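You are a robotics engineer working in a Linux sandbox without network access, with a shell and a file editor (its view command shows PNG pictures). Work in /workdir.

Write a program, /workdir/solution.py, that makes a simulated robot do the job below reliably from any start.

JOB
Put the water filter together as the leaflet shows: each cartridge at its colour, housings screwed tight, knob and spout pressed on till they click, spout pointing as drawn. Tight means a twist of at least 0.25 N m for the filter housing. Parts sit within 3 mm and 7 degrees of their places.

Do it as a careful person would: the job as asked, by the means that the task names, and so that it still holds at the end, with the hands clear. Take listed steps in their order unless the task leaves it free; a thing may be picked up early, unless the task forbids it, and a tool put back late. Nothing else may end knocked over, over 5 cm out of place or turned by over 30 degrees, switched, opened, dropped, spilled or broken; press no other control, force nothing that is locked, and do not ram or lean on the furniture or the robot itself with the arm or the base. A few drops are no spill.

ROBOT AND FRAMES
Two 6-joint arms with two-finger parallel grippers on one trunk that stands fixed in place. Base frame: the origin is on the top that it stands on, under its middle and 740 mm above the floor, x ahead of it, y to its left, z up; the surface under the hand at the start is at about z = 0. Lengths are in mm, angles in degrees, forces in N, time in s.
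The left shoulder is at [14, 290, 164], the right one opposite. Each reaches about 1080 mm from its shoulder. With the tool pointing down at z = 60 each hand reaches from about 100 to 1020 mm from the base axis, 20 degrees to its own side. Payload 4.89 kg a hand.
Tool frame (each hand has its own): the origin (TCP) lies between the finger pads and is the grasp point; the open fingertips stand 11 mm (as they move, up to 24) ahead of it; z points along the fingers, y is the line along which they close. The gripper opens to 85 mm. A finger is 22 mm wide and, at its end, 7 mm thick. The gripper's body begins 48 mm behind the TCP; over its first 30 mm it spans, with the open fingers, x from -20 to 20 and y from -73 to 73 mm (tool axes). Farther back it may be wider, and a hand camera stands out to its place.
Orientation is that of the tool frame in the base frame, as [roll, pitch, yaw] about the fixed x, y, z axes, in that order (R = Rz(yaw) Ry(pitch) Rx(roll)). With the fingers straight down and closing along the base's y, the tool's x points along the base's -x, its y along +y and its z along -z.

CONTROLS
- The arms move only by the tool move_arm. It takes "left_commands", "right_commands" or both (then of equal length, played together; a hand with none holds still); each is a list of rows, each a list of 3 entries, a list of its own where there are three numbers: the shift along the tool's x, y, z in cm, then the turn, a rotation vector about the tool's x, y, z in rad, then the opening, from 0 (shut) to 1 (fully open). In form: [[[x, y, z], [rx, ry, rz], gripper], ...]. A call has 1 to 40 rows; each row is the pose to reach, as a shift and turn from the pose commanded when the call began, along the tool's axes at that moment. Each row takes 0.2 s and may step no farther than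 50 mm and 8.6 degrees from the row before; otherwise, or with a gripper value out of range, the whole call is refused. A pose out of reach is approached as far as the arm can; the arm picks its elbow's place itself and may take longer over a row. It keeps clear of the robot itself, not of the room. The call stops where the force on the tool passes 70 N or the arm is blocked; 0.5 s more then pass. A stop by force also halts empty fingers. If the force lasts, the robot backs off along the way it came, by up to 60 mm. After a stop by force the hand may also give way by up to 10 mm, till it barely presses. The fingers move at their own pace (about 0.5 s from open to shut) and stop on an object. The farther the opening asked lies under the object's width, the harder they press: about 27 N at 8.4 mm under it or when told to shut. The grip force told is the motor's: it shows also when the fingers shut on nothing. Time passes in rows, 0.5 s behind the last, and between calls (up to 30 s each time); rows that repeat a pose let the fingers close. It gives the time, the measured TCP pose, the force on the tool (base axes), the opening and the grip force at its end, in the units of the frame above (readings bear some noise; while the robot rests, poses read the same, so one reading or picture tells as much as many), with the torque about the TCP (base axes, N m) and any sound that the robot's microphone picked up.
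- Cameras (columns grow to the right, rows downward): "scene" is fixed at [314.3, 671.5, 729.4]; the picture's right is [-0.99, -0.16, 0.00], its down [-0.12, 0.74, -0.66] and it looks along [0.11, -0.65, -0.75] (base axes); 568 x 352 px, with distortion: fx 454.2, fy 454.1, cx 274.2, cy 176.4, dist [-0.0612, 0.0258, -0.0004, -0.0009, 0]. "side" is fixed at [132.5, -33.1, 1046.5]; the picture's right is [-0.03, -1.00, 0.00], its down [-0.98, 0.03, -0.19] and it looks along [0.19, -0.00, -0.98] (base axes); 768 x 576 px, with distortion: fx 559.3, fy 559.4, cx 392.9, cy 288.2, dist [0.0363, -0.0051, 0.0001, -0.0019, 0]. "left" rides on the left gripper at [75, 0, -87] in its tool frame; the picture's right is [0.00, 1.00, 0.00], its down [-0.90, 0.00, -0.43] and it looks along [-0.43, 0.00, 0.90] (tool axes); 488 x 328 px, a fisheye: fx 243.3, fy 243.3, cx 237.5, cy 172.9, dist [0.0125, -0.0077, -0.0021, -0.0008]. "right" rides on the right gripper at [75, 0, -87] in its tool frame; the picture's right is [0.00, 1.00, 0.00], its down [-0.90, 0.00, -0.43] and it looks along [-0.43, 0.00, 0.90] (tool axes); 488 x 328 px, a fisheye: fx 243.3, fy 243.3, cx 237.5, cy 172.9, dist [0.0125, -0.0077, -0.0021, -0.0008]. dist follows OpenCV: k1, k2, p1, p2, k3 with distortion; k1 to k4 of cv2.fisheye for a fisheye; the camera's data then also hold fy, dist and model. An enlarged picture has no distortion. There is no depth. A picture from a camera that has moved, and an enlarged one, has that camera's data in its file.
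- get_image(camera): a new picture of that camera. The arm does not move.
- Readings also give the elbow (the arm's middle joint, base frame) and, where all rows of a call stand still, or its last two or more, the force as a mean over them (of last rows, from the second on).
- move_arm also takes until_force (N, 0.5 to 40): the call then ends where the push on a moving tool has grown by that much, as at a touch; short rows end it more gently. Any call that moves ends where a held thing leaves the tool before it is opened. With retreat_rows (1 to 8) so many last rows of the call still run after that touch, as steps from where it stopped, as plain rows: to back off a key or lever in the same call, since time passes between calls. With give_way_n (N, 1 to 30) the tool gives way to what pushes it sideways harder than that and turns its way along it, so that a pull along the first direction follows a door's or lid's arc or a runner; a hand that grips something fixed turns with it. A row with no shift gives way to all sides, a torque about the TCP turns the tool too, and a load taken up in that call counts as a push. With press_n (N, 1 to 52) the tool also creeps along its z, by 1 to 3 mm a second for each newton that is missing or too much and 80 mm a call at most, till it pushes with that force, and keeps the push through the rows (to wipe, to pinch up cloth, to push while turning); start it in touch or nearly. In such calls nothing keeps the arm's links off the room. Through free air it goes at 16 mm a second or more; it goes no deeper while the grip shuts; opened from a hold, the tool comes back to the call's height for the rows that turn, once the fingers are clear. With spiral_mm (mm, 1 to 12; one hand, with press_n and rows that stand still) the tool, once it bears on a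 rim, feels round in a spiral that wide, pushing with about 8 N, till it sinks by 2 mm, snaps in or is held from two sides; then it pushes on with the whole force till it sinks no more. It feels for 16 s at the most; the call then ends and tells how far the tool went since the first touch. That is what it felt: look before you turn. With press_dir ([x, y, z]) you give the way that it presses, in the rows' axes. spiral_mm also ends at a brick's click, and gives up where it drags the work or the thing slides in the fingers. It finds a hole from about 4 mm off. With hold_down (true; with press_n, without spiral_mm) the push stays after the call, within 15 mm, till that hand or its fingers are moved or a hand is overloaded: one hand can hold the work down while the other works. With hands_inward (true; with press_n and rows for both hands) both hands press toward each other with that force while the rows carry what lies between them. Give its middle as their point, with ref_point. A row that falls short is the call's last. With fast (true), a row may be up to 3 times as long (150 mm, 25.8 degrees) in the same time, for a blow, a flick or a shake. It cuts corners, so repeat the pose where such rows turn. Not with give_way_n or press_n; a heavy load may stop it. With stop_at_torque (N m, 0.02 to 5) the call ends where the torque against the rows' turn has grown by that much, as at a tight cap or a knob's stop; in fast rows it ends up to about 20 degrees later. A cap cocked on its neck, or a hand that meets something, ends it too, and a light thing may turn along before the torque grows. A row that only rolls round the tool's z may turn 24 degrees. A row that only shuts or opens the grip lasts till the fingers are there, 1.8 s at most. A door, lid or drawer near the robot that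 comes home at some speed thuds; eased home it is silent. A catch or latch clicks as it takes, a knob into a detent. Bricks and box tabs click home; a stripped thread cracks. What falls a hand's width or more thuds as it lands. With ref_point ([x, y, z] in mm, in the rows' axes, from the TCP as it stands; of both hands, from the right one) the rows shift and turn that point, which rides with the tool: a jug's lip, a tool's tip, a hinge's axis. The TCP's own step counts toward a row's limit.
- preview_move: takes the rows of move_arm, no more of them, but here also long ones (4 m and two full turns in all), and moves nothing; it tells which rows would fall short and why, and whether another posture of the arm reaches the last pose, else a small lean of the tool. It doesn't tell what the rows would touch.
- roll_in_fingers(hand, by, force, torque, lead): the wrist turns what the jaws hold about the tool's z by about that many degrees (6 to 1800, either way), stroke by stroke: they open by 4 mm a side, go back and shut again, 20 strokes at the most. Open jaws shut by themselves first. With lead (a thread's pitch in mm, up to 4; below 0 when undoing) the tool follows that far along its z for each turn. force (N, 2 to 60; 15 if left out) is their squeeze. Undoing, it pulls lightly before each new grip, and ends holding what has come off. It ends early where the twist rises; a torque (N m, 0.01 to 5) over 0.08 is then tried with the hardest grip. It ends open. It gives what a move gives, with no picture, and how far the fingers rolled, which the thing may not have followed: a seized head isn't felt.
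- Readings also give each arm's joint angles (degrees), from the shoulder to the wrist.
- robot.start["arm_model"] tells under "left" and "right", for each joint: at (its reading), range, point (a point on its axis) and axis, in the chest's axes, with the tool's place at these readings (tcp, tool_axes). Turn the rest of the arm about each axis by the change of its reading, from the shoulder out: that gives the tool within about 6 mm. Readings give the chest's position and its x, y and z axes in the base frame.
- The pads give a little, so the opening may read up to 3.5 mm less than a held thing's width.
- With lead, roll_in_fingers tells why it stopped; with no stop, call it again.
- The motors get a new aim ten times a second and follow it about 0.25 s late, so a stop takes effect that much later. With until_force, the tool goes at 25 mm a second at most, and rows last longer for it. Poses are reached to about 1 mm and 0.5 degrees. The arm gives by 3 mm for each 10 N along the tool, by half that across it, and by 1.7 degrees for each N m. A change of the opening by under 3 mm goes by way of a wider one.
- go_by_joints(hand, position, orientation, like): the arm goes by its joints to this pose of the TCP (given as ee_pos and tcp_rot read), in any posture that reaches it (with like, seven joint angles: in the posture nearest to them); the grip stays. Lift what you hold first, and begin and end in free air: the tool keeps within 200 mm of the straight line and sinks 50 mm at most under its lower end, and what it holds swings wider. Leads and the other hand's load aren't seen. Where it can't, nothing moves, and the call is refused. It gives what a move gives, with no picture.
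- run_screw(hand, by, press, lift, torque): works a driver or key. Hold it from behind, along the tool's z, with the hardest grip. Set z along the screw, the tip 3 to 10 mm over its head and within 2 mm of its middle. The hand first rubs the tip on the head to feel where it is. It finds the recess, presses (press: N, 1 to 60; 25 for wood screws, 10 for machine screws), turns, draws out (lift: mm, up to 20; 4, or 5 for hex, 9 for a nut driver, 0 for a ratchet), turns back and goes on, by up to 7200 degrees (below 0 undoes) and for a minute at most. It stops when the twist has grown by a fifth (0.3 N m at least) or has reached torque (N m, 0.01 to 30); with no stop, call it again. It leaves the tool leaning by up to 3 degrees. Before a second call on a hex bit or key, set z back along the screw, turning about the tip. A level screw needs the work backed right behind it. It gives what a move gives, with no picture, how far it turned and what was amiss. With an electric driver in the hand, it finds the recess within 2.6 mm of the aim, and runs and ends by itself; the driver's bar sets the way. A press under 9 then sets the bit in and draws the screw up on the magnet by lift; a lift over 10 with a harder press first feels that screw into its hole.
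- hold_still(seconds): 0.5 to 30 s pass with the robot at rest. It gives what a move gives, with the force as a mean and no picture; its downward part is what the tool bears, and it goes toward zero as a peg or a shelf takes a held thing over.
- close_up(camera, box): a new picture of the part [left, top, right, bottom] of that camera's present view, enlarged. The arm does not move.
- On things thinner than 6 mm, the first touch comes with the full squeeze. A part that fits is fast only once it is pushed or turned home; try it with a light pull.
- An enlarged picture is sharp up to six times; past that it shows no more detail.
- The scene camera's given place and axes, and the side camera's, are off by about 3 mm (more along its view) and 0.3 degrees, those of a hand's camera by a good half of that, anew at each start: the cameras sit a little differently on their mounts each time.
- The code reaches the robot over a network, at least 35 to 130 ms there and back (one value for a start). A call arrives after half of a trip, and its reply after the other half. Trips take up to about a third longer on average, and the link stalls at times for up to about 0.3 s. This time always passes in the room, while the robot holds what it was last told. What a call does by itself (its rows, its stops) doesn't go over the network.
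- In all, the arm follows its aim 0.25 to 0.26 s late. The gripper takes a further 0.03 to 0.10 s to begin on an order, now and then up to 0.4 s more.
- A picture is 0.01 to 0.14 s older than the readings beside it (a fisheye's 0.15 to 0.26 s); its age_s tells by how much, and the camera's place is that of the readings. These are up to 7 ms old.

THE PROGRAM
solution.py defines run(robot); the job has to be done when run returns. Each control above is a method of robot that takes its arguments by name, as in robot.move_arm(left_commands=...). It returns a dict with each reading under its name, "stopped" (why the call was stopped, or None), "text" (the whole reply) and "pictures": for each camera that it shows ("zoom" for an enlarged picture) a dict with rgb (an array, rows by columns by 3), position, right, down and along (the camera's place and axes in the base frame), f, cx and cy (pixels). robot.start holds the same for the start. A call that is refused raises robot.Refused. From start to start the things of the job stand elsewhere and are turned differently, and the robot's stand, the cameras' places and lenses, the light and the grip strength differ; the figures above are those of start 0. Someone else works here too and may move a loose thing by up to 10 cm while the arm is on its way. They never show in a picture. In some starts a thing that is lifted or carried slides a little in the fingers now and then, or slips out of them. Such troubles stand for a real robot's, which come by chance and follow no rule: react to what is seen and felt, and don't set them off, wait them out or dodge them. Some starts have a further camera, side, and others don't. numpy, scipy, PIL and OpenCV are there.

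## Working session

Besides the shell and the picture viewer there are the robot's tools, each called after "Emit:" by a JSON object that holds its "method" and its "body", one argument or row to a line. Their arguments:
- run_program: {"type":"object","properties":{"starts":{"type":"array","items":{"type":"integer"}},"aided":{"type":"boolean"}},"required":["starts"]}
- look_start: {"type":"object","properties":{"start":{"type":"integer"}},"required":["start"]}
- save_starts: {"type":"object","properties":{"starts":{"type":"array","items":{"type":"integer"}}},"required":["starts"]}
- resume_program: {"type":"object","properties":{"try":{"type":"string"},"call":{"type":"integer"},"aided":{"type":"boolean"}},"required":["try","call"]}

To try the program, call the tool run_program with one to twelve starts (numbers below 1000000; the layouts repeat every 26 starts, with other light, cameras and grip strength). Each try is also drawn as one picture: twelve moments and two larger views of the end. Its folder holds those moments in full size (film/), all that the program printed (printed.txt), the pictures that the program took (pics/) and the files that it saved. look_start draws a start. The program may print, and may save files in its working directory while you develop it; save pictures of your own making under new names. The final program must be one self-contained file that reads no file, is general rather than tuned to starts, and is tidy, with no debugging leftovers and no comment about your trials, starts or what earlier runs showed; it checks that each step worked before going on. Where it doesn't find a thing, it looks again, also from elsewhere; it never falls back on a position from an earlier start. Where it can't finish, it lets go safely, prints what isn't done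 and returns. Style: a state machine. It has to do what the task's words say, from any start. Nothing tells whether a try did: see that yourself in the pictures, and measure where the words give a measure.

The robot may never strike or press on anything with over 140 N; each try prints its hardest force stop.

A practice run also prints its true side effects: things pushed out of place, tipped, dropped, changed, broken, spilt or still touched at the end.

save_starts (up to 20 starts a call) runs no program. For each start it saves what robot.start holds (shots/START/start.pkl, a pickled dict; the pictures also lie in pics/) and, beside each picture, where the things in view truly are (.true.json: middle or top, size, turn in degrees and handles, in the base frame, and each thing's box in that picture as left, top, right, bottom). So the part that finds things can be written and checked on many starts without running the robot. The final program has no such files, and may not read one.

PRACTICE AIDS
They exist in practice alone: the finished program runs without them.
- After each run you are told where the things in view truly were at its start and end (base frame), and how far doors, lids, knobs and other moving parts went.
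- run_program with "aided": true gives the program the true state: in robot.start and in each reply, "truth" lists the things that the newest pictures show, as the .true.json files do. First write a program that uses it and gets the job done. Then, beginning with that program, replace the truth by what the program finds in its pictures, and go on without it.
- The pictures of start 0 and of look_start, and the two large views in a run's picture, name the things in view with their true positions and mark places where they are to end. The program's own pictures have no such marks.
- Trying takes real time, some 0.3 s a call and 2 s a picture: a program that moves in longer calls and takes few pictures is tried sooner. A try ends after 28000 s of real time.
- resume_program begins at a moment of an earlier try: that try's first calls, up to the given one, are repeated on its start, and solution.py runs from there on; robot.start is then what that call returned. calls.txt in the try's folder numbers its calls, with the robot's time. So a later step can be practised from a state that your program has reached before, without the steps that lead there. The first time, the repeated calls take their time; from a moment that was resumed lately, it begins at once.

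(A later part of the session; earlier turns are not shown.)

```bash
cd /workdir
for s in 3 6 8 11; do echo "== $s"; grep -E "^     scene" runs/019_start$s/log.txt | grep -o "knob[^;]*" | tr '\n' ' '; echo; awk '/^CHOOSE \[9/{f=1} f' runs/019_start$s/log.txt | grep -E "fit.*knob|!!!|grasp |press|until" | cut -c1-210 | head -9; done; for s in 9 12 13; do echo "== $s"; grep -B3 "!!!.*slipped" runs/019_start$s/log.txt | cut -c1-190; done
```

```text
== 3
knob [119. -43.   0.] knob [326. -59.  32.] knob [326. -59.  32.] knob [326. -59.  32.] knob [326. -59.  32.] knob [326. -59.  32.] knob [326. -59.  32.] knob [326. -59.  32.] knob [326. -59.  32.] 
     grasp right slant 0 cost 19 [119.2 -42.9  30. ]
     fit v42 knob sup 0.45 ev 10 at [116.2 -45.    0. ] moved [-2.9 -2.1  0. ] turned 0.0 err [ 0.2 -0.   0. ] tilt 0.0/0  (1)
   #199 r10 {'until_force': 4} [116.1, -44.7, 30.8] [179.9, 0.1, -59.9] F [-0.2, -0.5, 0.1] Mz 0.03 gap 44.4 
     fit v43 knob HELD sup 0.45 ev 24 at [326.4 -60.9  63.5] moved [-0.1 -0.2 -0.1] turned 0.1 err [ 0.4  0.1 -0.5] tilt 0.2/0  (1)
   #206 r14 {'until_force': 3} [325.4, -60.2, 65.9] [179.8, 0.0, -150.1] F [-0.2, 2.6, -1.9] Mz 0.06 gap 25.6 heard: snap | stopped in row 13 (right hand): touch
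     fit v44 knob sup 0.00 ev 0 at [387.3 214.4  35. ] moved [0. 0. 0.] turned 0.0 err [ 62.3 274.4   0. ] tilt 0.0/0  (1)
!!! check Setback the knob is not to be seen on its seat
!!! choose Setback no hand can reach the knob
!!! choose Setback no hand can reach the knob
== 6
knob [170. -22.   0.] knob [170. -21.   0.] knob [365. 237.   0.] knob [365. 237.   0.] knob [365. 237.   0.] knob [365. 237.   0.] knob [365. 237.   0.] knob [365. 237.   0.] 
     grasp right slant 0 cost 19 [170.1 -22.4  30. ]
     grasp right slant 15 cost 70 [85.3 19.6 29.5]
     fit v45 knob sup 0.00 ev 0 at [81.5 18.6  0. ] moved [0. 0. 0.] turned 0.0 err [-88.5  39.6   0. ] tilt 0.0/0  (1)
!!! aim Setback the knob is not where it was seen
     grasp right slant 0 cost 20 [170.5 -20.8  30. ]
     fit v48 knob sup 0.28 ev 7 at [169.9 -20.6   0. ] moved [-0.5  0.2  0. ] turned 0.0 err [-0.1  0.4  0. ] tilt 0.0/0  (1)
!!! aim Setback the knob is not where it was seen
!!! choose Setback no hand can reach the knob
!!! choose Setback no hand can reach the knob
== 8
knob [229. -37.   0.] knob [74. 16.  0.] knob [74. 16.  0.] knob [74. 16.  0.] knob [74. 16.  0.] knob [74. 16.  0.] knob [74. 16.  0.] knob [74. 16.  0.] 
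     grasp right slant 0 cost 20 [229.2 -36.9  30. ]
!!! choose Setback no hand can reach the knob
!!! choose Setback no hand can reach the knob
!!! choose Setback no hand can reach the knob
!!! choose Setback no hand can reach the knob
!!! choose Setback no hand can reach the knob
!!! choose Setback no hand can reach the knob
!!! choose Setback no hand can reach the knob
!!! choose Setback no hand can reach the knob
== 11
knob [259. -48.   0.] knob [329. 535.   0.] knob [466. 202.   0.] knob [466. 202.   0.] knob [466. 202.   0.] knob [466. 202.   0.] knob [466. 202.   0.] knob [466. 202.   0.] knob [466. 202.   0.] 
     grasp right slant 0 cost 20 [259.2 -48.   30. ]
     fit v43 knob sup 0.40 ev 12 at [256.6 -56.2   0. ] moved [-2.6 -8.3  0. ] turned 0.0 err [ 0.6 -1.2  0. ] tilt 0.0/0  (1)
!!! aim Setback the knob is not where it was seen
     grasp left slant 0 cost 29 [329.4 535.5  30. ]
     fit v52 knob sup 0.00 ev -10 at [329.4 535.5   0. ] moved [0. 0. 0.] turned 0.0 err [ 73.4 590.5   0. ] tilt 0.0/0  (1)
!!! aim Setback the knob is not where it was seen
!!! choose Setback no hand can reach the knob
!!! choose Setback no hand can reach the knob
!!! choose Setback no hand can reach the knob
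== 9
   #108 l10 {'until_force': 4} [381.0, 313.9, 83.3] [179.9, 0.2, -164.9] F [0.8, 0.4, -0.8] Mz -0.01 gap 53.9 
   #109 l1  [381.0, 313.8, 83.5] [179.9, 0.2, -164.9] F [0.7, 0.2, -0.3] Mz -0.05 gap 35.2 
   #110 l4  [379.5, 315.7, 131.5] [-180.0, 0.2, -164.8] F [0.6, 0.4, -0.5] Mz -0.01 gap 23.8 
!!! grasp Setback the black cartridge slipped out of the fingers
== 12
   #169 r10 {'until_force': 4} [309.2, -323.4, 107.1] [-179.9, 0.1, -180.0] F [-0.6, -0.8, 0.8] Mz 0.01 gap 73.1 
   #170 r1  [309.1, -323.3, 107.5] [180.0, 0.1, -179.9] F [-0.9, -0.1, 3.1] Mz 0.02 gap 54.0 
   #171 r5  [308.6, -323.3, 155.1] [180.0, 0.2, -180.0] F [-0.1, -0.1, -0.3] Mz 0.01 gap 43.6 
!!! grasp Setback the housing slipped out of the fingers
== 13
   #165 r4  [310.3, -253.0, 155.7] [180.0, -0.2, -179.9] F [-0.3, 0.1, 0.2] Mz -0.02 gap 54.0 
CARRY [7 housing sb0] t=324 real=515 #165
   #167 r14  [310.4, -253.1, 158.0] [180.0, -0.1, -179.9] F [0.0, 0.4, -0.4] Mz -0.01 gap 46.5 stopped in row 2 (right hand): the held thing left the tool; the commanded pose is now the meas
!!! carry Setback the housing slipped out of the fingers
--
   #206 r4  [224.6, -136.6, 79.2] [-180.0, -45.1, -93.4] F [-0.9, 0.6, 0.0] Mz 0.0 gap 50.6 
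CARRY [8 housing sb0] t=462 real=709 #206
   #208 r19  [225.1, -136.7, 79.1] [-180.0, -45.3, -93.3] F [-0.4, -0.3, -0.7] Mz -0.02 gap 45.7 stopped in row 2 (right hand): the held thing left the tool; the commanded pose is now the me
!!! carry Setback the housing slipped out of the fingers
```

```bash
cd /workdir && wc -l src/*.py dev/*.py && cat src/a_head.py src/c_parts.py
```

```text
   178 src/a_head.py
   117 src/b_kin.py
   114 src/c_parts.py
   387 src/d_vision.py
   114 src/e_scene.py
   247 src/f_arm.py
    87 src/g_plan.py
   357 src/h_job.py
    68 dev/ba.py
    21 dev/cal1.py
    77 dev/debug.py
    45 dev/ds.py
     7 dev/ed.py
    35 dev/exp_survey.py
    18 dev/geo.py
     8 dev/h1.py
    17 dev/h2.py
    14 dev/kin0.py
    11 dev/lay.py
    11 dev/lay2.py
    11 dev/lays.py
    19 dev/leaf.py
    50 dev/lib0.py
    60 dev/lib1.py
    15 dev/mont.py
    39 dev/plan_test.py
    43 dev/shape.py
  1644 dev/sol_017_debug.py
    21 dev/sp.py
    20 dev/sp2.py
    12 dev/t.py
     5 dev/t1.py
    28 dev/vw.py
    16 dev/x_spout.py
  3916 total
"""Assemble the water filter: seals, cartridges, housings, knob and spout, in the leaflet's order.

Everything is located with the hand cameras, by fitting the outlines of the known parts to the
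pictures. A small planner chooses the arm and the grasp, and a state machine takes one part at a
time from finding it to checking its seat. Lengths are in mm, angles in degrees.
"""
import re
from dataclasses import dataclass
from enum import Enum, auto
from functools import cached_property
from itertools import islice, permutations, product, takewhile

import cv2
import numpy as np
from scipy.ndimage import gaussian_filter1d
from scipy.spatial.transform import Rotation

# ---------------------------------------------------------------------------------------------
# Geometry
# ---------------------------------------------------------------------------------------------

X, Y, UP = np.eye(3)
TOOL_DOWN = np.diag([-1.0, 1.0, -1.0])


def vec(*values):
    return np.array(values, float)


def norm(v):
    return np.sqrt(np.einsum("...i,...i", v, v))


def unit(v):
    return v / np.maximum(norm(v), 1e-9)[..., None]


def turn(axis, degrees):
    return Rotation.from_rotvec(np.radians(degrees) * axis).as_matrix()


def turn_vector(matrix):
    return Rotation.from_matrix(matrix).as_rotvec()


def turn_angle(matrix):
    return np.degrees(norm(turn_vector(matrix)))


def turn_onto(a, b):
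    """The smallest rotation that takes direction a to direction b."""
    axis = np.cross(a, b)
    angle = np.degrees(np.arctan2(norm(axis), a @ b))
    return turn(unit(axis) if norm(axis) > 1e-9 else X, angle)


def heading(v):
    return np.degrees(np.arctan2(v[1], v[0]))


def wrap(degrees):
    return (degrees + 180) % 360 - 180


def circle(radius, z, count=48):
    a = np.linspace(0, 2 * np.pi, count, endpoint=False)
    return np.stack([radius * np.cos(a), radius * np.sin(a), np.full(count, z)], axis=1)


def corners(xs, ys, zs):
    return np.array(list(product(xs, ys, zs)), float)


class Pose:
    """A frame: its origin p and its axes, the columns of R."""

    def __init__(self, p=(0, 0, 0), R=np.eye(3)):
        self.p, self.R = np.array(p, float), R

    def __matmul__(self, other):
        return Pose(self(other.p), self.R @ other.R)

    def __call__(self, points):
        return np.asarray(points) @ self.R.T + self.p

    def inverse(self):
        return Pose(-self.R.T @ self.p, self.R.T)

    def shifted(self, shift):
        return Pose(self.p + shift, self.R)

    def raised(self, height):
        return self.shifted(height * UP)

    @property
    def axis(self):
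        return self.R[:, 2]

    @property
    def tilt(self):
        return np.degrees(np.arccos(np.clip(self.R[2, 2], -1, 1)))


def between(a, b, share):
    return Pose(a.p + share * (b.p - a.p), a.R @ Rotation.from_rotvec(share * turn_vector(a.R.T @ b.R)).as_matrix())


def nudge(values):
    """The pose for a shift and a rotation vector in degrees."""
    return Pose(values[:3], Rotation.from_rotvec(np.radians(values[3:])).as_matrix())


def upright(point, yaw=0):
    return Pose(point, turn(UP, yaw))


def tool_pose(point, yaw, lean=0):
    """The tool pointing down, leaning about its closing line and then turned about the vertical."""
    return Pose(point, turn(UP, yaw) @ turn(Y, -lean) @ TOOL_DOWN)


class Solid:
    """A box (three half sizes) or a cylinder (radius and half length) about a pose.

    Its hull, the points that make up its outline, may be given where it has rounded edges.
    """

    def __init__(self, pose, half, colour=None, hull=None):
        self.pose, self.half, self.colour = pose, vec(*half), colour
        if hull is None and len(half) == 2:
            hull = np.r_[circle(half[0], -half[1]), circle(half[0], half[1])]
        self.hull = pose(corners(*np.outer(half, (-1, 1))) if hull is None else hull)

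    def distance(self, points):
        d = np.abs(self.pose.inverse()(points))
        if len(self.half) == 2:
            d = np.stack([np.hypot(d[..., 0], d[..., 1]), d[..., 2]], axis=-1)
        d = d - self.half
        return norm(np.maximum(d, 0)) + np.minimum(d.max(axis=-1), 0)

    def hides(self, eye, points, margin):
        """Which points lie behind the solid, grown by a margin, as seen from the eye."""
        local, half = self.pose.inverse(), self.half + margin
        start = local(eye)
        way = local(points) - start + 1e-9
        flat = slice(0, 3) if len(half) == 3 else slice(-1, None)
        ends = np.stack([(sign * half[flat] - start[flat]) / way[:, flat] for sign in (-1, 1)])
        enter, leave = ends.min(axis=0).max(axis=1), ends.max(axis=0).min(axis=1)
        if len(half) == 2:
            square = (way[:, :2] ** 2).sum(axis=1)
            nearest = -(way[:, :2] @ start[:2]) / square
            inside = nearest ** 2 - (start[:2] @ start[:2] - half[0] ** 2) / square
            chord = np.sign(inside) * np.sqrt(np.abs(inside))
            enter, leave = np.maximum(enter, nearest - chord), np.minimum(leave, nearest + chord)
        return (enter < leave) & (leave > 0) & (enter < 1)


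def rod(a, b, radius, colour=None):
    a, b = vec(*a), vec(*b)
    return Solid(Pose((a + b) / 2, turn_onto(UP, unit(b - a))), (radius, norm(b - a) / 2), colour)


def post(bottom, top, radius, colour=None, at=(0, 0), taper=(0, 0)):
    """An upright cylinder, whose top tapers over a height and by a width."""
    half = (top - bottom) / 2
    hull = np.r_[circle(radius, -half), circle(radius, half - taper[0]), circle(radius - taper[1], half)]
    return Solid(Pose((*at, bottom + half)), (radius, half), colour, hull)


def slab(length, width, height, colour=None, rounding=0):
    """A box on the table, with rounded edges."""
    half = vec(length, width, height) / 2
    ball = np.concatenate([circle(np.cos(a), np.sin(a), 16) for a in np.radians(np.arange(-75, 76, 15))])
    hull = np.sign(ball + 1e-6) * (half - rounding) + rounding * ball
    hull = np.r_[hull, np.sign(ball - 1e-6) * (half - rounding) + rounding * ball]
    return Solid(Pose((0, 0, half[2])), half, colour, hull)


# ---------------------------------------------------------------------------------------------
# The things on the table. Each has its origin in the middle of its foot, with z up.
# ---------------------------------------------------------------------------------------------

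@dataclass(eq=False)
class Kind:
    name: str
    solids: list
    hole: Solid = None  # through which the table shows
    width: float = 0    # between the pads
    pinch: tuple = ()   # the point at which it is held
    depth: float = 0    # how far the fingertips reach past that point
    seat: float = 0     # height of its foot when it is home
    entry: float = 0    # height of the rim that its foot has to pass on the way there
    push: float = 0     # the force that takes it there, in N

    @property
    def colour(self):
        return self.solids[0].colour

    @property
    def least_score(self):
        """How well a part has to match a picture; thin ones stand out less."""
        return 0.15 if self.colour in ("red", "chrome") else 0.33

    @cached_property
    def box(self):
        points = np.concatenate([solid.hull for solid in self.solids])
        return Solid(Pose((points.min(axis=0) + points.max(axis=0)) / 2), np.ptp(points, axis=0) / 2)

    @cached_property
    def height(self):
        return self.box.hull[:, 2].max()

    @cached_property
    def skin(self):
        """Points on the surface and along the axes of a thing made of cylinders."""
        return np.concatenate([solid.pose(np.r_[circle(solid.half[0], z, 8 if solid.half[0] > 7 else 0), [z * UP]])
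                               for solid in self.solids
                               for z in np.linspace(-solid.half[1], solid.half[1], 2 + int(solid.half[1] / 12))])


def gooseneck():
    bend = np.radians(np.linspace(0, 180, 9))
    line = [(0, 0, 54)] + [(30.3 * (1 - np.cos(a)), 0, 126 + 30.3 * np.sin(a)) for a in bend] + [(60.6, 0, 109)]
    return [rod(a, b, 4.7, "chrome") for a, b in zip(line, line[1:])]


# On the base, x runs from the inlet to the tap and y to the rear.
NECKS = [(-120, 0), (-35, 0), (50, 0)]
STEM, SOCKET = (138, -28), (138, 24)
LABELS = [Solid(Pose((x, -52, 16.5)), (35, 0.5, 8.5)) for x, _ in NECKS]
BASE = Kind("base", [slab(339.5, 105, 31.5, "white", 6), *LABELS,
                     *(post(31, 47, 23, at=neck) for neck in NECKS),
                     *(post(47, 63, 6.4, "grey", neck, taper=(3.5, 2)) for neck in NECKS),
                     post(35, 47.5, 4.4, "yellow", STEM, taper=(1.5, 1.5)), post(31, 35, 11.5, at=STEM),
                     post(31, 59, 11.5, at=SOCKET), rod((-140, 52, 16), (-140, 69, 16), 7)])
LEAFLET = Kind("leaflet", [Solid(Pose((0, 0, 0), turn(X, 59)) @ Pose((0, 157, -75)), (211, 157, 75))])
BOARD = Kind("seal board", [slab(230, 70, 12, "brown"), slab(220, 36, 18)])
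HOLDER = Kind("spout holder", [slab(80, 80, 12, "brown"), post(12, 46, 15, "brown")])
SPOUT_IN_HOLDER = 20

# The arms keep out of where the cameras have not searched: at first the whole rear of the table,
# then all that lies far to the sides of the base or behind its leaflet.
UNSEEN = Kind("rear of the table", [Solid(Pose((600, 0, 0)), (300, 800, 275))])
SURROUNDINGS = Kind("surroundings", [Solid(Pose((-850, 200, 0)), (300, 330, 140)),
                                     Solid(Pose((850, 200, 0)), (300, 330, 140)),
                                     Solid(Pose((0, 680, 0)), (1200, 300, 1200))])

SEAL = Kind("seal", [post(0.6, 4.8, 27.7, "red", taper=(2, 2))], hole=post(1.9, 2.1, 23.5),
            width=56, pinch=(0, 0, 3), depth=6.5, seat=31.5, entry=47, push=3)
CARTRIDGES = [Kind(f"{colour} cartridge", [post(0, 90, 17.55, colour, taper=(0.7, 1))],
                   width=36, pinch=(0, 0, 74), depth=14, seat=47, entry=63, push=6)
              for colour in ("yellow", "black", "green")]
HOUSING = Kind("housing", [post(0, 12, 28, "blue"), post(12, 89, 25), post(89, 117, 27.2, "blue", taper=(7.5, 4.4))],
               hole=post(11.9, 12.1, 24), width=55, pinch=(0, 0, 102), depth=15, seat=34.6, entry=47, push=8)
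KNOB = Kind("knob", [post(0, 24, 12.65, "black", taper=(4.8, 2.7))],
            width=26, pinch=(0, 0, 15), depth=9, seat=35, entry=48, push=15)
SPOUT = Kind("spout", [post(25.3, 50.4, 10.5, "chrome"), post(0, 25.3, 5.8, "chrome"),
                       post(50.3, 50.5, 10.5, "crease"), *gooseneck()],
             width=10, pinch=(5, 0, 142), depth=24, seat=33, entry=59, push=15)


@dataclass(eq=False)
class Thing:
    kind: Kind
    pose: Pose

    @property
    def middle(self):
        return self.pose(self.kind.height / 2 * UP)

    @property
    def skin(self):
        return self.pose(self.kind.skin)

    @property
    def is_lying(self):
        return self.pose.tilt > 45

    def distance(self, points):
        """How far points are from the thing; for those that are far off, how far at least."""
        local = self.pose.inverse()(points)
        distances = self.kind.box.distance(local)
        near = distances < 80
        if near.any():
            distances[near] = np.min([solid.distance(local[near]) for solid in self.kind.solids], axis=0)
        return distances

    def hides(self, eye, points, margin):
        local = self.pose.inverse()
        return np.any([solid.hides(local(eye), local(points), margin) for solid in self.kind.solids], axis=0)
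```

```bash
cd /workdir && cat src/d_vision.py
```

```text
# ---------------------------------------------------------------------------------------------
# Seeing
# ---------------------------------------------------------------------------------------------

TABLE_AREA = vec(-100, -560), vec(760, 680)
FISHEYE_CIRCLE = 268


def ramp(values, low, high):
    return np.clip((values - low) / (high - low), 0, 1)


def sample(image, pixels):
    pixels = np.asarray(pixels, np.float32)
    return cv2.remap(image, pixels[..., 0], pixels[..., 1], cv2.INTER_LINEAR, borderMode=cv2.BORDER_REPLICATE)


def paint(mask, polygon, value=1):
    cv2.fillPoly(mask, [np.round(np.clip(polygon, -5000, 5000) * 16).astype(np.int32)], value, shift=4)


def tool_of(picture):
    """Where the tool was when its camera took a picture."""
    axes = Rotation.from_matrix(np.transpose([picture[name] for name in ("right", "down", "along")]))
    return Pose(picture["position"], axes.as_matrix()) @ CAMERA.inverse()


class View:
    """A hand camera's picture, with the place from which it was taken."""

    def __init__(self, picture, tool, mount, robot_spheres, cast=None):
        self.tool, self.mount = tool, mount
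        self.rgb = picture["rgb"].astype(np.float32)
        self.size = vec(*self.rgb.shape[1::-1])
        self.focal, self.centre = picture["f"], vec(picture["cx"], picture["cy"]) - 0.5
        self.is_fisheye = picture.get("model") == "fisheye"
        self.angles = np.linspace(0, 1.5, 1500)
        powers = self.angles[:, None] ** vec(1, 3, 5, 7, 9)
        self.radii = powers @ vec(1, *picture["dist"]) if self.is_fisheye else np.tan(self.angles)
        self.radii = np.maximum.accumulate(self.radii)
        self.blind = self.robot_mask(robot_spheres)
        self.light = np.log(cv2.GaussianBlur(self.rgb, (0, 0), 0.6) + 4)
        self.cast = self.table_colour() if cast is None else cast
        self.shades = {}

    @property
    def pose(self):
        return self.tool @ self.mount

    def pixels(self, points):
        """Where points given in the camera's frame appear."""
        aside = np.maximum(np.hypot(points[..., 0], points[..., 1]), 1e-9)
        radius = np.interp(np.arctan2(aside, points[..., 2]), self.angles, self.radii)
        return self.centre + self.focal * (radius / aside)[..., None] * points[..., :2]

    def project(self, points):
        return self.pixels(self.pose.inverse()(points))

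    def onto(self, pixels, height):
        """The points at this height that the pixels show."""
        flat = (pixels - self.centre) / self.focal
        angle = np.interp(norm(flat), self.radii, self.angles)[..., None]
        ray = np.concatenate([np.sin(angle) * unit(flat), np.cos(angle)], axis=-1) @ self.pose.R.T
        return self.pose.p + ray * ((height - self.pose.p[2]) / np.minimum(ray[..., 2:], -0.01))

    def scale(self, point):
        """Pixels per mm at a point."""
        return self.focal / norm(point - self.pose.p)

    def shows(self, pixels):
        within = np.clip(pixels, 2, self.size - 3)
        column, row = np.moveaxis(within.round().astype(int), -1, 0)
        return np.all(within == pixels, axis=-1) & (self.blind[row, column] == 0)

    def robot_mask(self, spheres):
        """Where the robot, or the lens's rim, covers the table."""
        mask = np.zeros(self.rgb.shape[:2], np.uint8)
        if self.is_fisheye:
            mask = cv2.circle(mask + 1, tuple(self.centre.round().astype(int)), FISHEYE_CIRCLE, 0, -1)
        for centre, radius in zip(self.pose.inverse()(spheres[:, :3]), spheres[:, 3]):
            distance = norm(centre)
            if centre[2] > 0.3 * distance and distance > 1.6 * radius:
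                rim = circle(radius, np.sqrt(distance ** 2 - radius ** 2), 20)
                paint(mask, self.pixels(rim @ turn_onto(UP, centre / distance).T))
        for solid in MAST:
            paint(mask, self.silhouette(solid, Pose()))
        return mask

    def table_colour(self):
        """The table's red and blue against its green, which tells the colour of the light."""
        pixels = self.project(corners(np.linspace(130, 480, 30), np.linspace(-330, 480, 40), [0]))
        light = sample(self.light, pixels[None, self.shows(pixels)])[0]
        return np.median(light[:, ::2] - light[:, 1:2], axis=0)

    def shade(self, colour):
        """How much each pixel looks like this colour: 0 for not at all, 1 for clearly."""
        if colour not in self.shades:
            self.shades[colour] = self.new_shade(colour).astype(np.float32)
        return self.shades[colour]

    def new_shade(self, colour):
        bright = self.light.mean(axis=2)
        usual = np.median(bright[self.blind == 0])
        red, blue = np.moveaxis(self.light[..., ::2] - self.light[..., 1:2] - self.cast, 2, 0)
        if colour == "black":
            span = int(min(self.focal * 80 / self.pose.p[2], 300))
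            seen = np.where(self.blind, usual, bright)
            around = cv2.morphologyEx(seen, cv2.MORPH_CLOSE, np.ones((span, span), np.uint8))
            return ramp(around - bright, 0.15, 0.75) * ramp(np.hypot(red - 0.09, blue + 0.06), 0.32, 0.16)
        if colour == "chrome":
            span = int(min(self.focal * 45 / self.pose.p[2], 100)) | 1
            around = np.log(cv2.medianBlur(self.rgb.astype(np.uint8), span) + 4.0)
            return ramp(norm(self.light - around), 0.04, 0.25)
        if colour == "red":
            return ramp(np.expm1(red) * np.exp(self.light[..., 1] - usual), 0.15, 0.55) * ramp(red + blue, -0.1, 0.1)
        if colour == "brown":
            return ramp(red, 0.14, 0.32) * ramp(-blue - red, 0.2, 0.05)
        if colour == "yellow":
            return ramp(-blue - np.abs(red), 0.05, 0.3)
        if colour == "green":
            return ramp(np.minimum(-red, -blue), 0.1, 0.3)
        if colour == "blue":
            return ramp(blue - red, 0.1, 0.45) * ramp(blue, 0, 0.1)
        return 2 * bright + 3 * (red - blue) if colour == "white" else -2 * bright

    def outline(self, solid, placed, spacing=4):
        """Points along the outline of a solid, whose frame is `placed` in the camera's frame."""
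        facing = Pose(R=turn_onto(UP, unit(placed(solid.pose.p)))).inverse()
        points = facing(placed(solid.hull))
        flat = points[:, :2] / np.maximum(points[:, 2:], 1)
        order = cv2.convexHull(flat.astype(np.float32), returnPoints=False).ravel()
        loop = solid.hull[np.r_[order, order[0]]]
        way = np.r_[0, np.cumsum(norm(np.diff(self.pixels(placed(loop)), axis=0)) + 1e-6)]
        stops = np.linspace(0, way[-1], int(np.clip(way[-1] / spacing, 16, 240)), endpoint=False)
        points, onward = (np.stack([np.interp(stops + step, way, column, period=way[-1]) for column in loop.T], 1)
                          for step in (0, 0.5))
        along = unit(self.pixels(placed(onward)) - self.pixels(placed(points)))
        return points, along[:, ::-1] * (1, -1)

    def silhouette(self, solid, pose):
        placed = self.pose.inverse() @ pose
        return self.pixels(placed(self.outline(solid, placed, 3)[0]))

    def edges(self, pixels, normals, colour, reach):
        """Along each normal: how far out the part's edge lies, and how clear it is (0 to 1)."""
        blur = 0.9 if self.is_fisheye else 1.5
        steps = np.arange(-np.ceil(reach + 3 * blur), np.ceil(reach + 3 * blur) + 0.1, 0.5)
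        lines = pixels[:, None] + steps[:, None] * normals[:, None]
        contrast = norm(gaussian_filter1d(sample(self.rgb, lines), 1.6 * blur, axis=1, order=1)) * 5 * blur
        if colour in ("chrome", "crease"):
            fall = contrast / 70
        else:
            fall = -gaussian_filter1d(sample(self.shade(colour), lines), 2 * blur, axis=1, order=1) * 6 * blur
        liking = np.tanh(fall) * np.exp(-0.5 * (steps / reach) ** 2) * (np.abs(steps) <= reach) * self.shows(lines)
        rows, rough = np.arange(len(pixels)), liking.argmax(axis=1)
        close = np.abs(steps - steps[rough, None]) <= 1.2 * blur
        best = np.clip((contrast * close).argmax(axis=1), 1, len(steps) - 2)
        before, peak, after = (contrast[rows, best + i] for i in (-1, 0, 1))
        vertex = np.clip((after - before) / np.maximum(2 * (2 * peak - before - after), 1e-6), -1, 1)
        return steps[best] + 0.5 * vertex, ramp(fall[rows, rough], 0.08, 0.45) * (liking[rows, rough] > 0)


@dataclass
class Fit:
    pose: Pose
    mount: Pose
    support: float = 0      # the share of the outline that lies on edges, in the direction where it is least
    evidence: float = 0     # how many points of the outline lie on edges, less a part of those that don't


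def visible_outline(view, kind, placed, others, spacing):
    """The coloured outline of a thing, without what the robot or other things hide."""
    eye, in_room = placed.inverse().p, view.pose @ placed
    for solid in kind.solids:
        if solid.colour is None:
            continue
        points, normals = view.outline(solid, placed, spacing)
        pixels = view.pixels(placed(points))
        free = view.shows(pixels) & view.shows(pixels + 2 * normals)
        nearer = points + 3 * unit(eye - points)
        for piece in kind.solids:
            if piece is not solid:
                free &= ~piece.hides(eye, points - 8 * unit(eye - points) if piece.colour == solid.colour else nearer, 0)
        for thing in others:
            free &= ~thing.hides(view.pose.p, in_room(points + 9 * unit(eye - points)), 2)
        if free.any():
            yield solid.colour, points[free], pixels[free], normals[free]


def fit(views, thing, spread, reach, others=(), held=False, mount_spread=(0,) * 6):
    """Move a thing, and if asked the camera's mount, until its outline lies on the pictures' edges.

    `spread` tells how far it may shift and turn: about its middle along the base's axes or, when
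    it is held, about the TCP along the tool's. The first search for edges goes `reach` mm wide.
    """
    pivot = Pose() if held else Pose(thing.middle)
    scale = vec(*spread, *mount_spread)
    active = np.eye(12)[scale > 0] * scale

    def poses(x):
        values = x @ active
        return pivot @ nudge(values[:6]) @ pivot.inverse() @ thing.pose, views[0].mount @ nudge(values[6:])

    def placed(view, pose, mount):
        return (mount if held else view.tool @ mount).inverse() @ pose

    def find_marks(x, reach):
        for view in views:
            here = placed(view, *poses(x))
            density = view.focal / norm(here(thing.kind.height / 2 * UP))
            for colour, points, pixels, normals in visible_outline(view, thing.kind, here, others,
                                                                   3 if view.is_fisheye else 6):
                offsets, clarity = view.edges(pixels, normals, colour, max(reach * density, 2))
                yield view, points, pixels + offsets[:, None] * normals, normals, clarity, max(0.6, 0.2 * density)

    def misses(x):
        now = poses(x)
        return np.concatenate([((view.pixels(placed(view, *now)(points)) - found) * normals).sum(axis=1) / noise
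                               for view, points, found, normals, _, noise in marks])

    x = np.zeros(len(active))
    for width in (reach, reach / 2, reach / 4, 0.8):
        marks = list(find_marks(x, width))
        if not marks:
            return Fit(thing.pose, views[0].mount)
        clarity = np.concatenate([mark[4] for mark in marks])
        slopes = np.stack([misses(x + 0.01 * e) - misses(x - 0.01 * e) for e in np.eye(len(x))], axis=1) / 0.02
        for slack in (2 + width, 1.5 + width / 2, 1.5 + width / 4, 1.5):
            miss = misses(x)
            weight = 0.25 * clarity / (1 + (miss / slack) ** 2) ** 2
            information = slopes.T @ (slopes * weight[:, None]) + np.eye(len(x))
            x = x - np.linalg.solve(information, slopes.T @ (weight * miss) + x)
    borne = (np.abs(misses(x)) < 2) * clarity
    facing = np.concatenate([mark[3] for mark in marks]) @ circle(1, 0, 12)[:6, :2].T
    weights = facing ** 4 + 0.03
    return Fit(*poses(x), np.min(borne @ weights / (weights.sum(axis=0) + 1)), np.sum(borne - 0.25))


def best_fit(views, kind, guesses, spread, reach, others=(), held=False):
    """Fit from several first guesses. The first is the likeliest, and stands unless another is clearly better."""
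    def refined(pose):
        return fit(views, Thing(kind, pose), spread, reach, others, held)

    likeliest = refined(guesses[0])
    if likeliest.support > 0.85:
        return likeliest
    best = max(map(refined, guesses[1:]), key=lambda found: found.evidence, default=likeliest)
    if best.evidence < 1.1 * max(likeliest.evidence, 0) + 2:
        return likeliest
    return max((best, refined(best.pose)), key=lambda found: found.evidence)


def find_plate(view, colour, length, width, height, yaws, sides=(1, 1, 1, 1), others=()):
    """The level rectangle at this height whose edges stand out best, and their share that shows.

    `sides` weighs its front, rear, left and right edge.
    """
    cell, size, best = 3, 440, (-1, None)
    middle = np.r_[np.mean(TABLE_AREA, axis=0), height]
    steps = cell * (np.arange(size) - size / 2)
    grid = middle + np.stack(np.meshgrid(steps, steps, [0]), axis=-1)[:, :, 0]
    pixels = view.project(grid)
    free = view.shows(pixels) & np.all((grid[..., :2] > TABLE_AREA[0]) & (grid[..., :2] < TABLE_AREA[1]), axis=-1)
    for thing in others:
        free &= thing.distance(grid) > 12
    plan = cv2.GaussianBlur(sample(view.shade(colour), pixels), (0, 0), 0.8)
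    rises = np.stack([cv2.Sobel(plan, cv2.CV_32F, *order) / 2 * free for order in ((1, 0), (0, 1))], axis=-1)
    half_length, half_width = round(length / 2 / cell), round(width / 2 / cell)
    for yaw in yaws:
        spin = cv2.getRotationMatrix2D((size / 2, size / 2), float(yaw), 1)
        turned = cv2.warpAffine(rises, spin, (size, size)) @ turn(UP, yaw)[:2, :2].astype(np.float32)
        ends, flanks = np.moveaxis(turned / (norm(turned)[..., None] + 0.15), 2, 0)
        ends, flanks = (cv2.boxFilter(image ** 3, -1, box, normalize=False, borderType=cv2.BORDER_CONSTANT)
                        for image, box in ((ends, (1, 2 * half_width + 1)), (flanks, (2 * half_length + 1, 1))))
        score = (sides[0] * np.roll(flanks, half_width, 0) - sides[1] * np.roll(flanks, -half_width, 0)
                 + sides[2] * np.roll(ends, half_length, 1) - sides[3] * np.roll(ends, -half_length, 1))
        score /= 2 * np.dot(sides, (half_length, half_length, half_width, half_width))
        row, column = np.unravel_index(score.argmax(), score.shape)
        if score[row, column] > best[0]:
            place = upright(middle * (1, 1, 0), yaw)((steps[column], steps[row], 0))
            best = score[row, column], upright(place, yaw)
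    return best


def postures(kind, may_lie):
    """The ways in which a part can rest on the table."""
    yield Pose()
    if may_lie and kind is not SEAL:
        lying = Pose((0, 0, kind.width / 2), turn(Y, 90))
        yield from (upright((0, 0, 0), yaw) @ lying for yaw in range(0, 360 if kind is HOUSING else 180, 15))


def match(view, thing, free, reach):
    """Slide a part to where its colour fills its silhouette and stops there; also tell how well.

    Only the pixels that are `free` count.
    """
    kind = thing.kind
    shapes = [view.silhouette(solid, thing.pose) for solid in kind.solids]
    density = view.scale(thing.middle)
    band, slide = int(np.clip(4 * density, 2, 6)), int(reach * density)
    low = np.floor(np.concatenate(shapes).min(axis=0)).astype(int) - band - 1
    high = np.ceil(np.concatenate(shapes).max(axis=0)).astype(int) + band + 2
    regions = np.zeros((len(shapes), *(high - low)[::-1]), np.uint8)
    for region, shape in zip(regions, shapes):
        paint(region, shape - low)
    if kind.hole:
        paint(regions[0], view.silhouette(kind.hole, thing.pose) - low, 0)
    whole = regions.max(axis=0)
    weighed = [(0.25, regions[0]), (0.75, regions[2])] if kind is HOUSING else [(1, whole)]
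    around = cv2.dilate(whole, cv2.getStructuringElement(cv2.MORPH_ELLIPSE, (2 * band + 1,) * 2))
    weighed.append((-1, around > np.max([region for _, region in weighed], axis=0)))
    crop = np.float32([[1, 0, slide - low[0]], [0, 1, slide - low[1]]]), tuple(high - low + 2 * slide)
    shade, free = (cv2.warpAffine(image, *crop) for image in (view.shade(kind.colour) * free, free))

    def mean(region):
        total, count = (cv2.matchTemplate(image, np.float32(region), cv2.TM_CCORR) for image in (shade, free))
        return total / np.maximum(count, 0.6 * region.sum() + 1)

    score = sum(weight * mean(region) for weight, region in weighed)
    shift = vec(*np.unravel_index(score.argmax(), score.shape))[::-1] - slide
    moved = view.onto(view.project(thing.middle) + shift, thing.middle[2]) - thing.middle
    return float(score.max()), Thing(kind, thing.pose.shifted(moved))


def uncovered(view, kind, others):
    """The pixels where a part of this kind could show and not be confused with another thing."""
    covered = cv2.dilate(view.blind, np.ones((11, 11) if kind.colour in ("black", "chrome") else (1, 1), np.uint8))
    for thing in others:
        if thing.kind.colour == "white":
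            solids = thing.kind.solids[1:]
        else:
            is_dark = thing.kind in (BOARD, HOLDER) and kind.colour == "black"
            solids = thing.kind.solids if is_dark or thing.kind.width else []
        for solid in solids:
            paint(covered, view.silhouette(solid, thing.pose))
    return np.float32(covered == 0)


def is_possible(view, part, others):
    """Whether a part could be at this place and be seen there."""
    middle = part.middle
    if np.any(middle[:2] < TABLE_AREA[0]) or np.any(middle[:2] > TABLE_AREA[1]):
        return False
    if any(solid.distance(part.skin).min() < -6 for solid in MAST + ARM_FEET):
        return False
    return not any(thing.distance(part.skin).min() < -6 or norm(thing.middle - middle) < thing.kind.width / 2
                   or thing.kind is LEAFLET and thing.hides(view.pose.p, middle[None], 0)[0] for thing in others)


def resting_height(point, others):
    """The height of the base, the board or the table under a point."""
    for thing in others:
        under = thing.kind.solids[0].distance(thing.pose.inverse()(point) * (1, 1, 0)) < 3
        if under and (thing.kind is BOARD or thing.kind.colour == "white"):
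            return BOARD.height if thing.kind is BOARD else SEAL.seat
    return 0


def find_parts(view, kind, others, may_lie):
    """The places where a picture seems to show a loose part of this kind."""
    free = uncovered(view, kind, others)
    size = kind.width * view.focal / max(view.pose.p[2], 100)
    blurred = cv2.GaussianBlur(view.shade(kind.colour) * free, (0, 0), size / (10 if kind is SEAL else 4))
    peaks = np.argwhere((blurred == cv2.dilate(blurred, np.ones((int(size / 2) | 1,) * 2))) & (blurred > 0.08))
    peaks = peaks[np.argsort(-blurred[tuple(peaks.T)]), ::-1]
    mark = kind.solids[-1].pose.p
    points = view.onto(peaks, mark[2])
    wanted = np.all((points[:, :2] > TABLE_AREA[0]) & (points[:, :2] < TABLE_AREA[1]), axis=1)
    for thing in others:
        if thing.kind in (LEAFLET, SURROUNDINGS):
            wanted &= ~thing.hides(view.pose.p, points, -10)
    found = []
    for peak in peaks[wanted][:20]:
        floor = resting_height(view.onto(peak, 25), others) * UP
        guesses = []
        for posture in postures(kind, may_lie):
            pose = posture.shifted(floor)
            pose = pose.shifted(view.onto(peak, pose(mark)[2]) - pose(mark))
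            guesses.append(match(view, Thing(kind, pose), free, 0.7 * kind.width))
            if guesses[0][0] < 0.08:
                break
        for _, guess in {guesses[0], max(guesses, key=lambda guess: guess[0])}:
            found.append(match(view, guess, free, 8))
    return [part for score, part in found if score > kind.least_score and is_possible(view, part, others)]
```

```bash
cd /workdir && cat src/e_scene.py
```

```text
class Scene:
    """What is known to stand on the table. The parts that are home count as pieces of the base."""

    def __init__(self):
        self.base = self.leaflet = self.board = self.holder = None
        self.bounds = Thing(UNSEEN, Pose())
        self.loose = []
        self.mirages = []   # what was taken for a part, but was not there at a closer look
        self.upset = False  # whether a part may have fallen over

    @property
    def things(self):
        fixed = (self.bounds, self.base, self.leaflet, self.board, self.holder)
        return [thing for thing in fixed if thing] + self.loose

    def others(self, thing):
        return [other for other in self.things if other is not thing]

    def parts(self, kind):
        return [part for part in self.loose if part.kind is kind]

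    def mount(self, part, spot):
        """Make a part that is home a piece of the base."""
        self.loose.remove(part)
        seat = Pose((*spot, part.kind.seat))
        pieces = [Solid(seat @ solid.pose, solid.half) for solid in part.kind.solids]
        self.base.kind = Kind(BASE.name, self.base.kind.solids + pieces)

    def find_stand(self, views, kind, known, held=()):
        """The base, the board or the holder: checked where it was, or else searched for."""
        others = self.loose + list(held)
        length, width, height = 2 * kind.solids[0].half

        def refined(view, pose, reach):
            return fit([view], Thing(kind, pose), vec(1, 1, 0, 0, 0, 100 / length) * reach / 2, reach, others)

        fits = [refined(view, known.pose, 6) for view in views if known]
        if all(found.support < 0.55 for found in fits):
            avoided = [thing for thing in (self.base, self.board, self.holder, self.bounds)
                       if thing and thing is not known and thing.kind is not UNSEEN]
            for view in views:
                score, pose = find_plate(view, kind.colour, length, width, min(height, 27), range(-90, 90, 3),
                                         others=avoided)
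                fits += [refined(view, pose @ upright((0, 0, 0), yaw), 8) for yaw in (0, 180) if score > 0.3]
        best = max(fits, key=lambda found: found.support, default=None)
        return Thing(kind, best.pose) if best and best.support > 0.35 else None

    def find_base(self, views, held=()):
        base = self.find_stand(views, self.base.kind if self.base else BASE, self.base, held)
        if base and not self.base:
            self.bounds = Thing(SURROUNDINGS, base.pose)
        self.base = base or self.base
        return base is not None

    def find_leaflet(self, views):
        yaws = heading(self.base.pose.R[:, 0]) + np.arange(-30, 31, 3)
        score, pose = max((find_plate(view, "white", 420, 0, 0, yaws, (1, 0, 0, 0), [self.base, self.bounds])
                           for view in views), key=lambda found: found[0])
        if score > 0.35:
            self.leaflet = Thing(LEAFLET, pose)

    def find_supports(self, views):
        self.board = self.find_stand(views, BOARD, self.board) or self.board
        self.holder = self.find_stand(views, HOLDER, self.holder) or self.holder

    def score(self, views, part, others):
        """How well a part matches the pictures in which it should be plain to see; None if there are none."""
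        scores = []
        for view in views:
            free, pixels = uncovered(view, part.kind, others), view.project(part.skin)
            if np.mean(view.shows(pixels) * sample(free, pixels[None])[0]) > 0.6:
                scores.append(match(view, part, free, 7)[0])
        return np.mean(scores) - 0.1 * part.is_lying if scores else None

    def search(self, views, kind, count, instead=None):
        """The likeliest parts of a kind that are not known yet, at most so many."""
        others = self.others(instead)
        if kind is SPOUT:
            foot = self.holder and self.holder.pose.p + SPOUT_IN_HOLDER * UP
            guesses = [(views[0], Thing(SPOUT, upright(foot, yaw))) for yaw in range(0, 360, 6) if self.holder]
        else:
            guesses = [(view, part) for view in views for part in find_parts(view, kind, others, self.upset)]
        scored = [(self.score(views, part, others) or kind.least_score, view, part) for view, part in guesses
                  if not any(mirage.kind is kind and norm(mirage.middle - part.middle) < 15 for mirage in self.mirages)]
        found = []
        for score, view, part in sorted(scored, key=lambda item: -item[0]):
            if len(found) < count and score >= kind.least_score and is_possible(view, part, found):
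                found.append(part)
        return found

    def follow(self, views):
        """Keep up with the loose parts that have been moved."""
        for part in self.loose:
            score = self.score(views, part, self.others(part))
            if score is not None and score < part.kind.least_score:
                for found in self.search(views, part.kind, 1, instead=part):
                    part.pose = found.pose

    def complete(self, views, kinds):
        """Look for the parts that are wanted and not known; the black ones last, as they are easily mistaken."""
        for kind in sorted(dict.fromkeys(kinds), key=lambda kind: kind.colour == "black"):
            lacking = kinds.count(kind) - len(self.parts(kind))
            if lacking > 0:
                self.loose += self.search(views, kind, lacking)
        return all(len(self.parts(kind)) >= kinds.count(kind) for kind in kinds)

    def read_labels(self, view):
        """The cartridges in the order of the colours on the base's front."""
        patch = corners(np.linspace(-30, 30, 21), [0], (-6, -4, 4, 6))
        pixels = [view.project((self.base.pose @ label.pose)(patch))[None] for label in LABELS]
        return max(permutations(CARTRIDGES), key=lambda kinds: sum(
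            sample(view.shade(kind.colour), at).mean() for kind, at in zip(kinds, pixels)))
```

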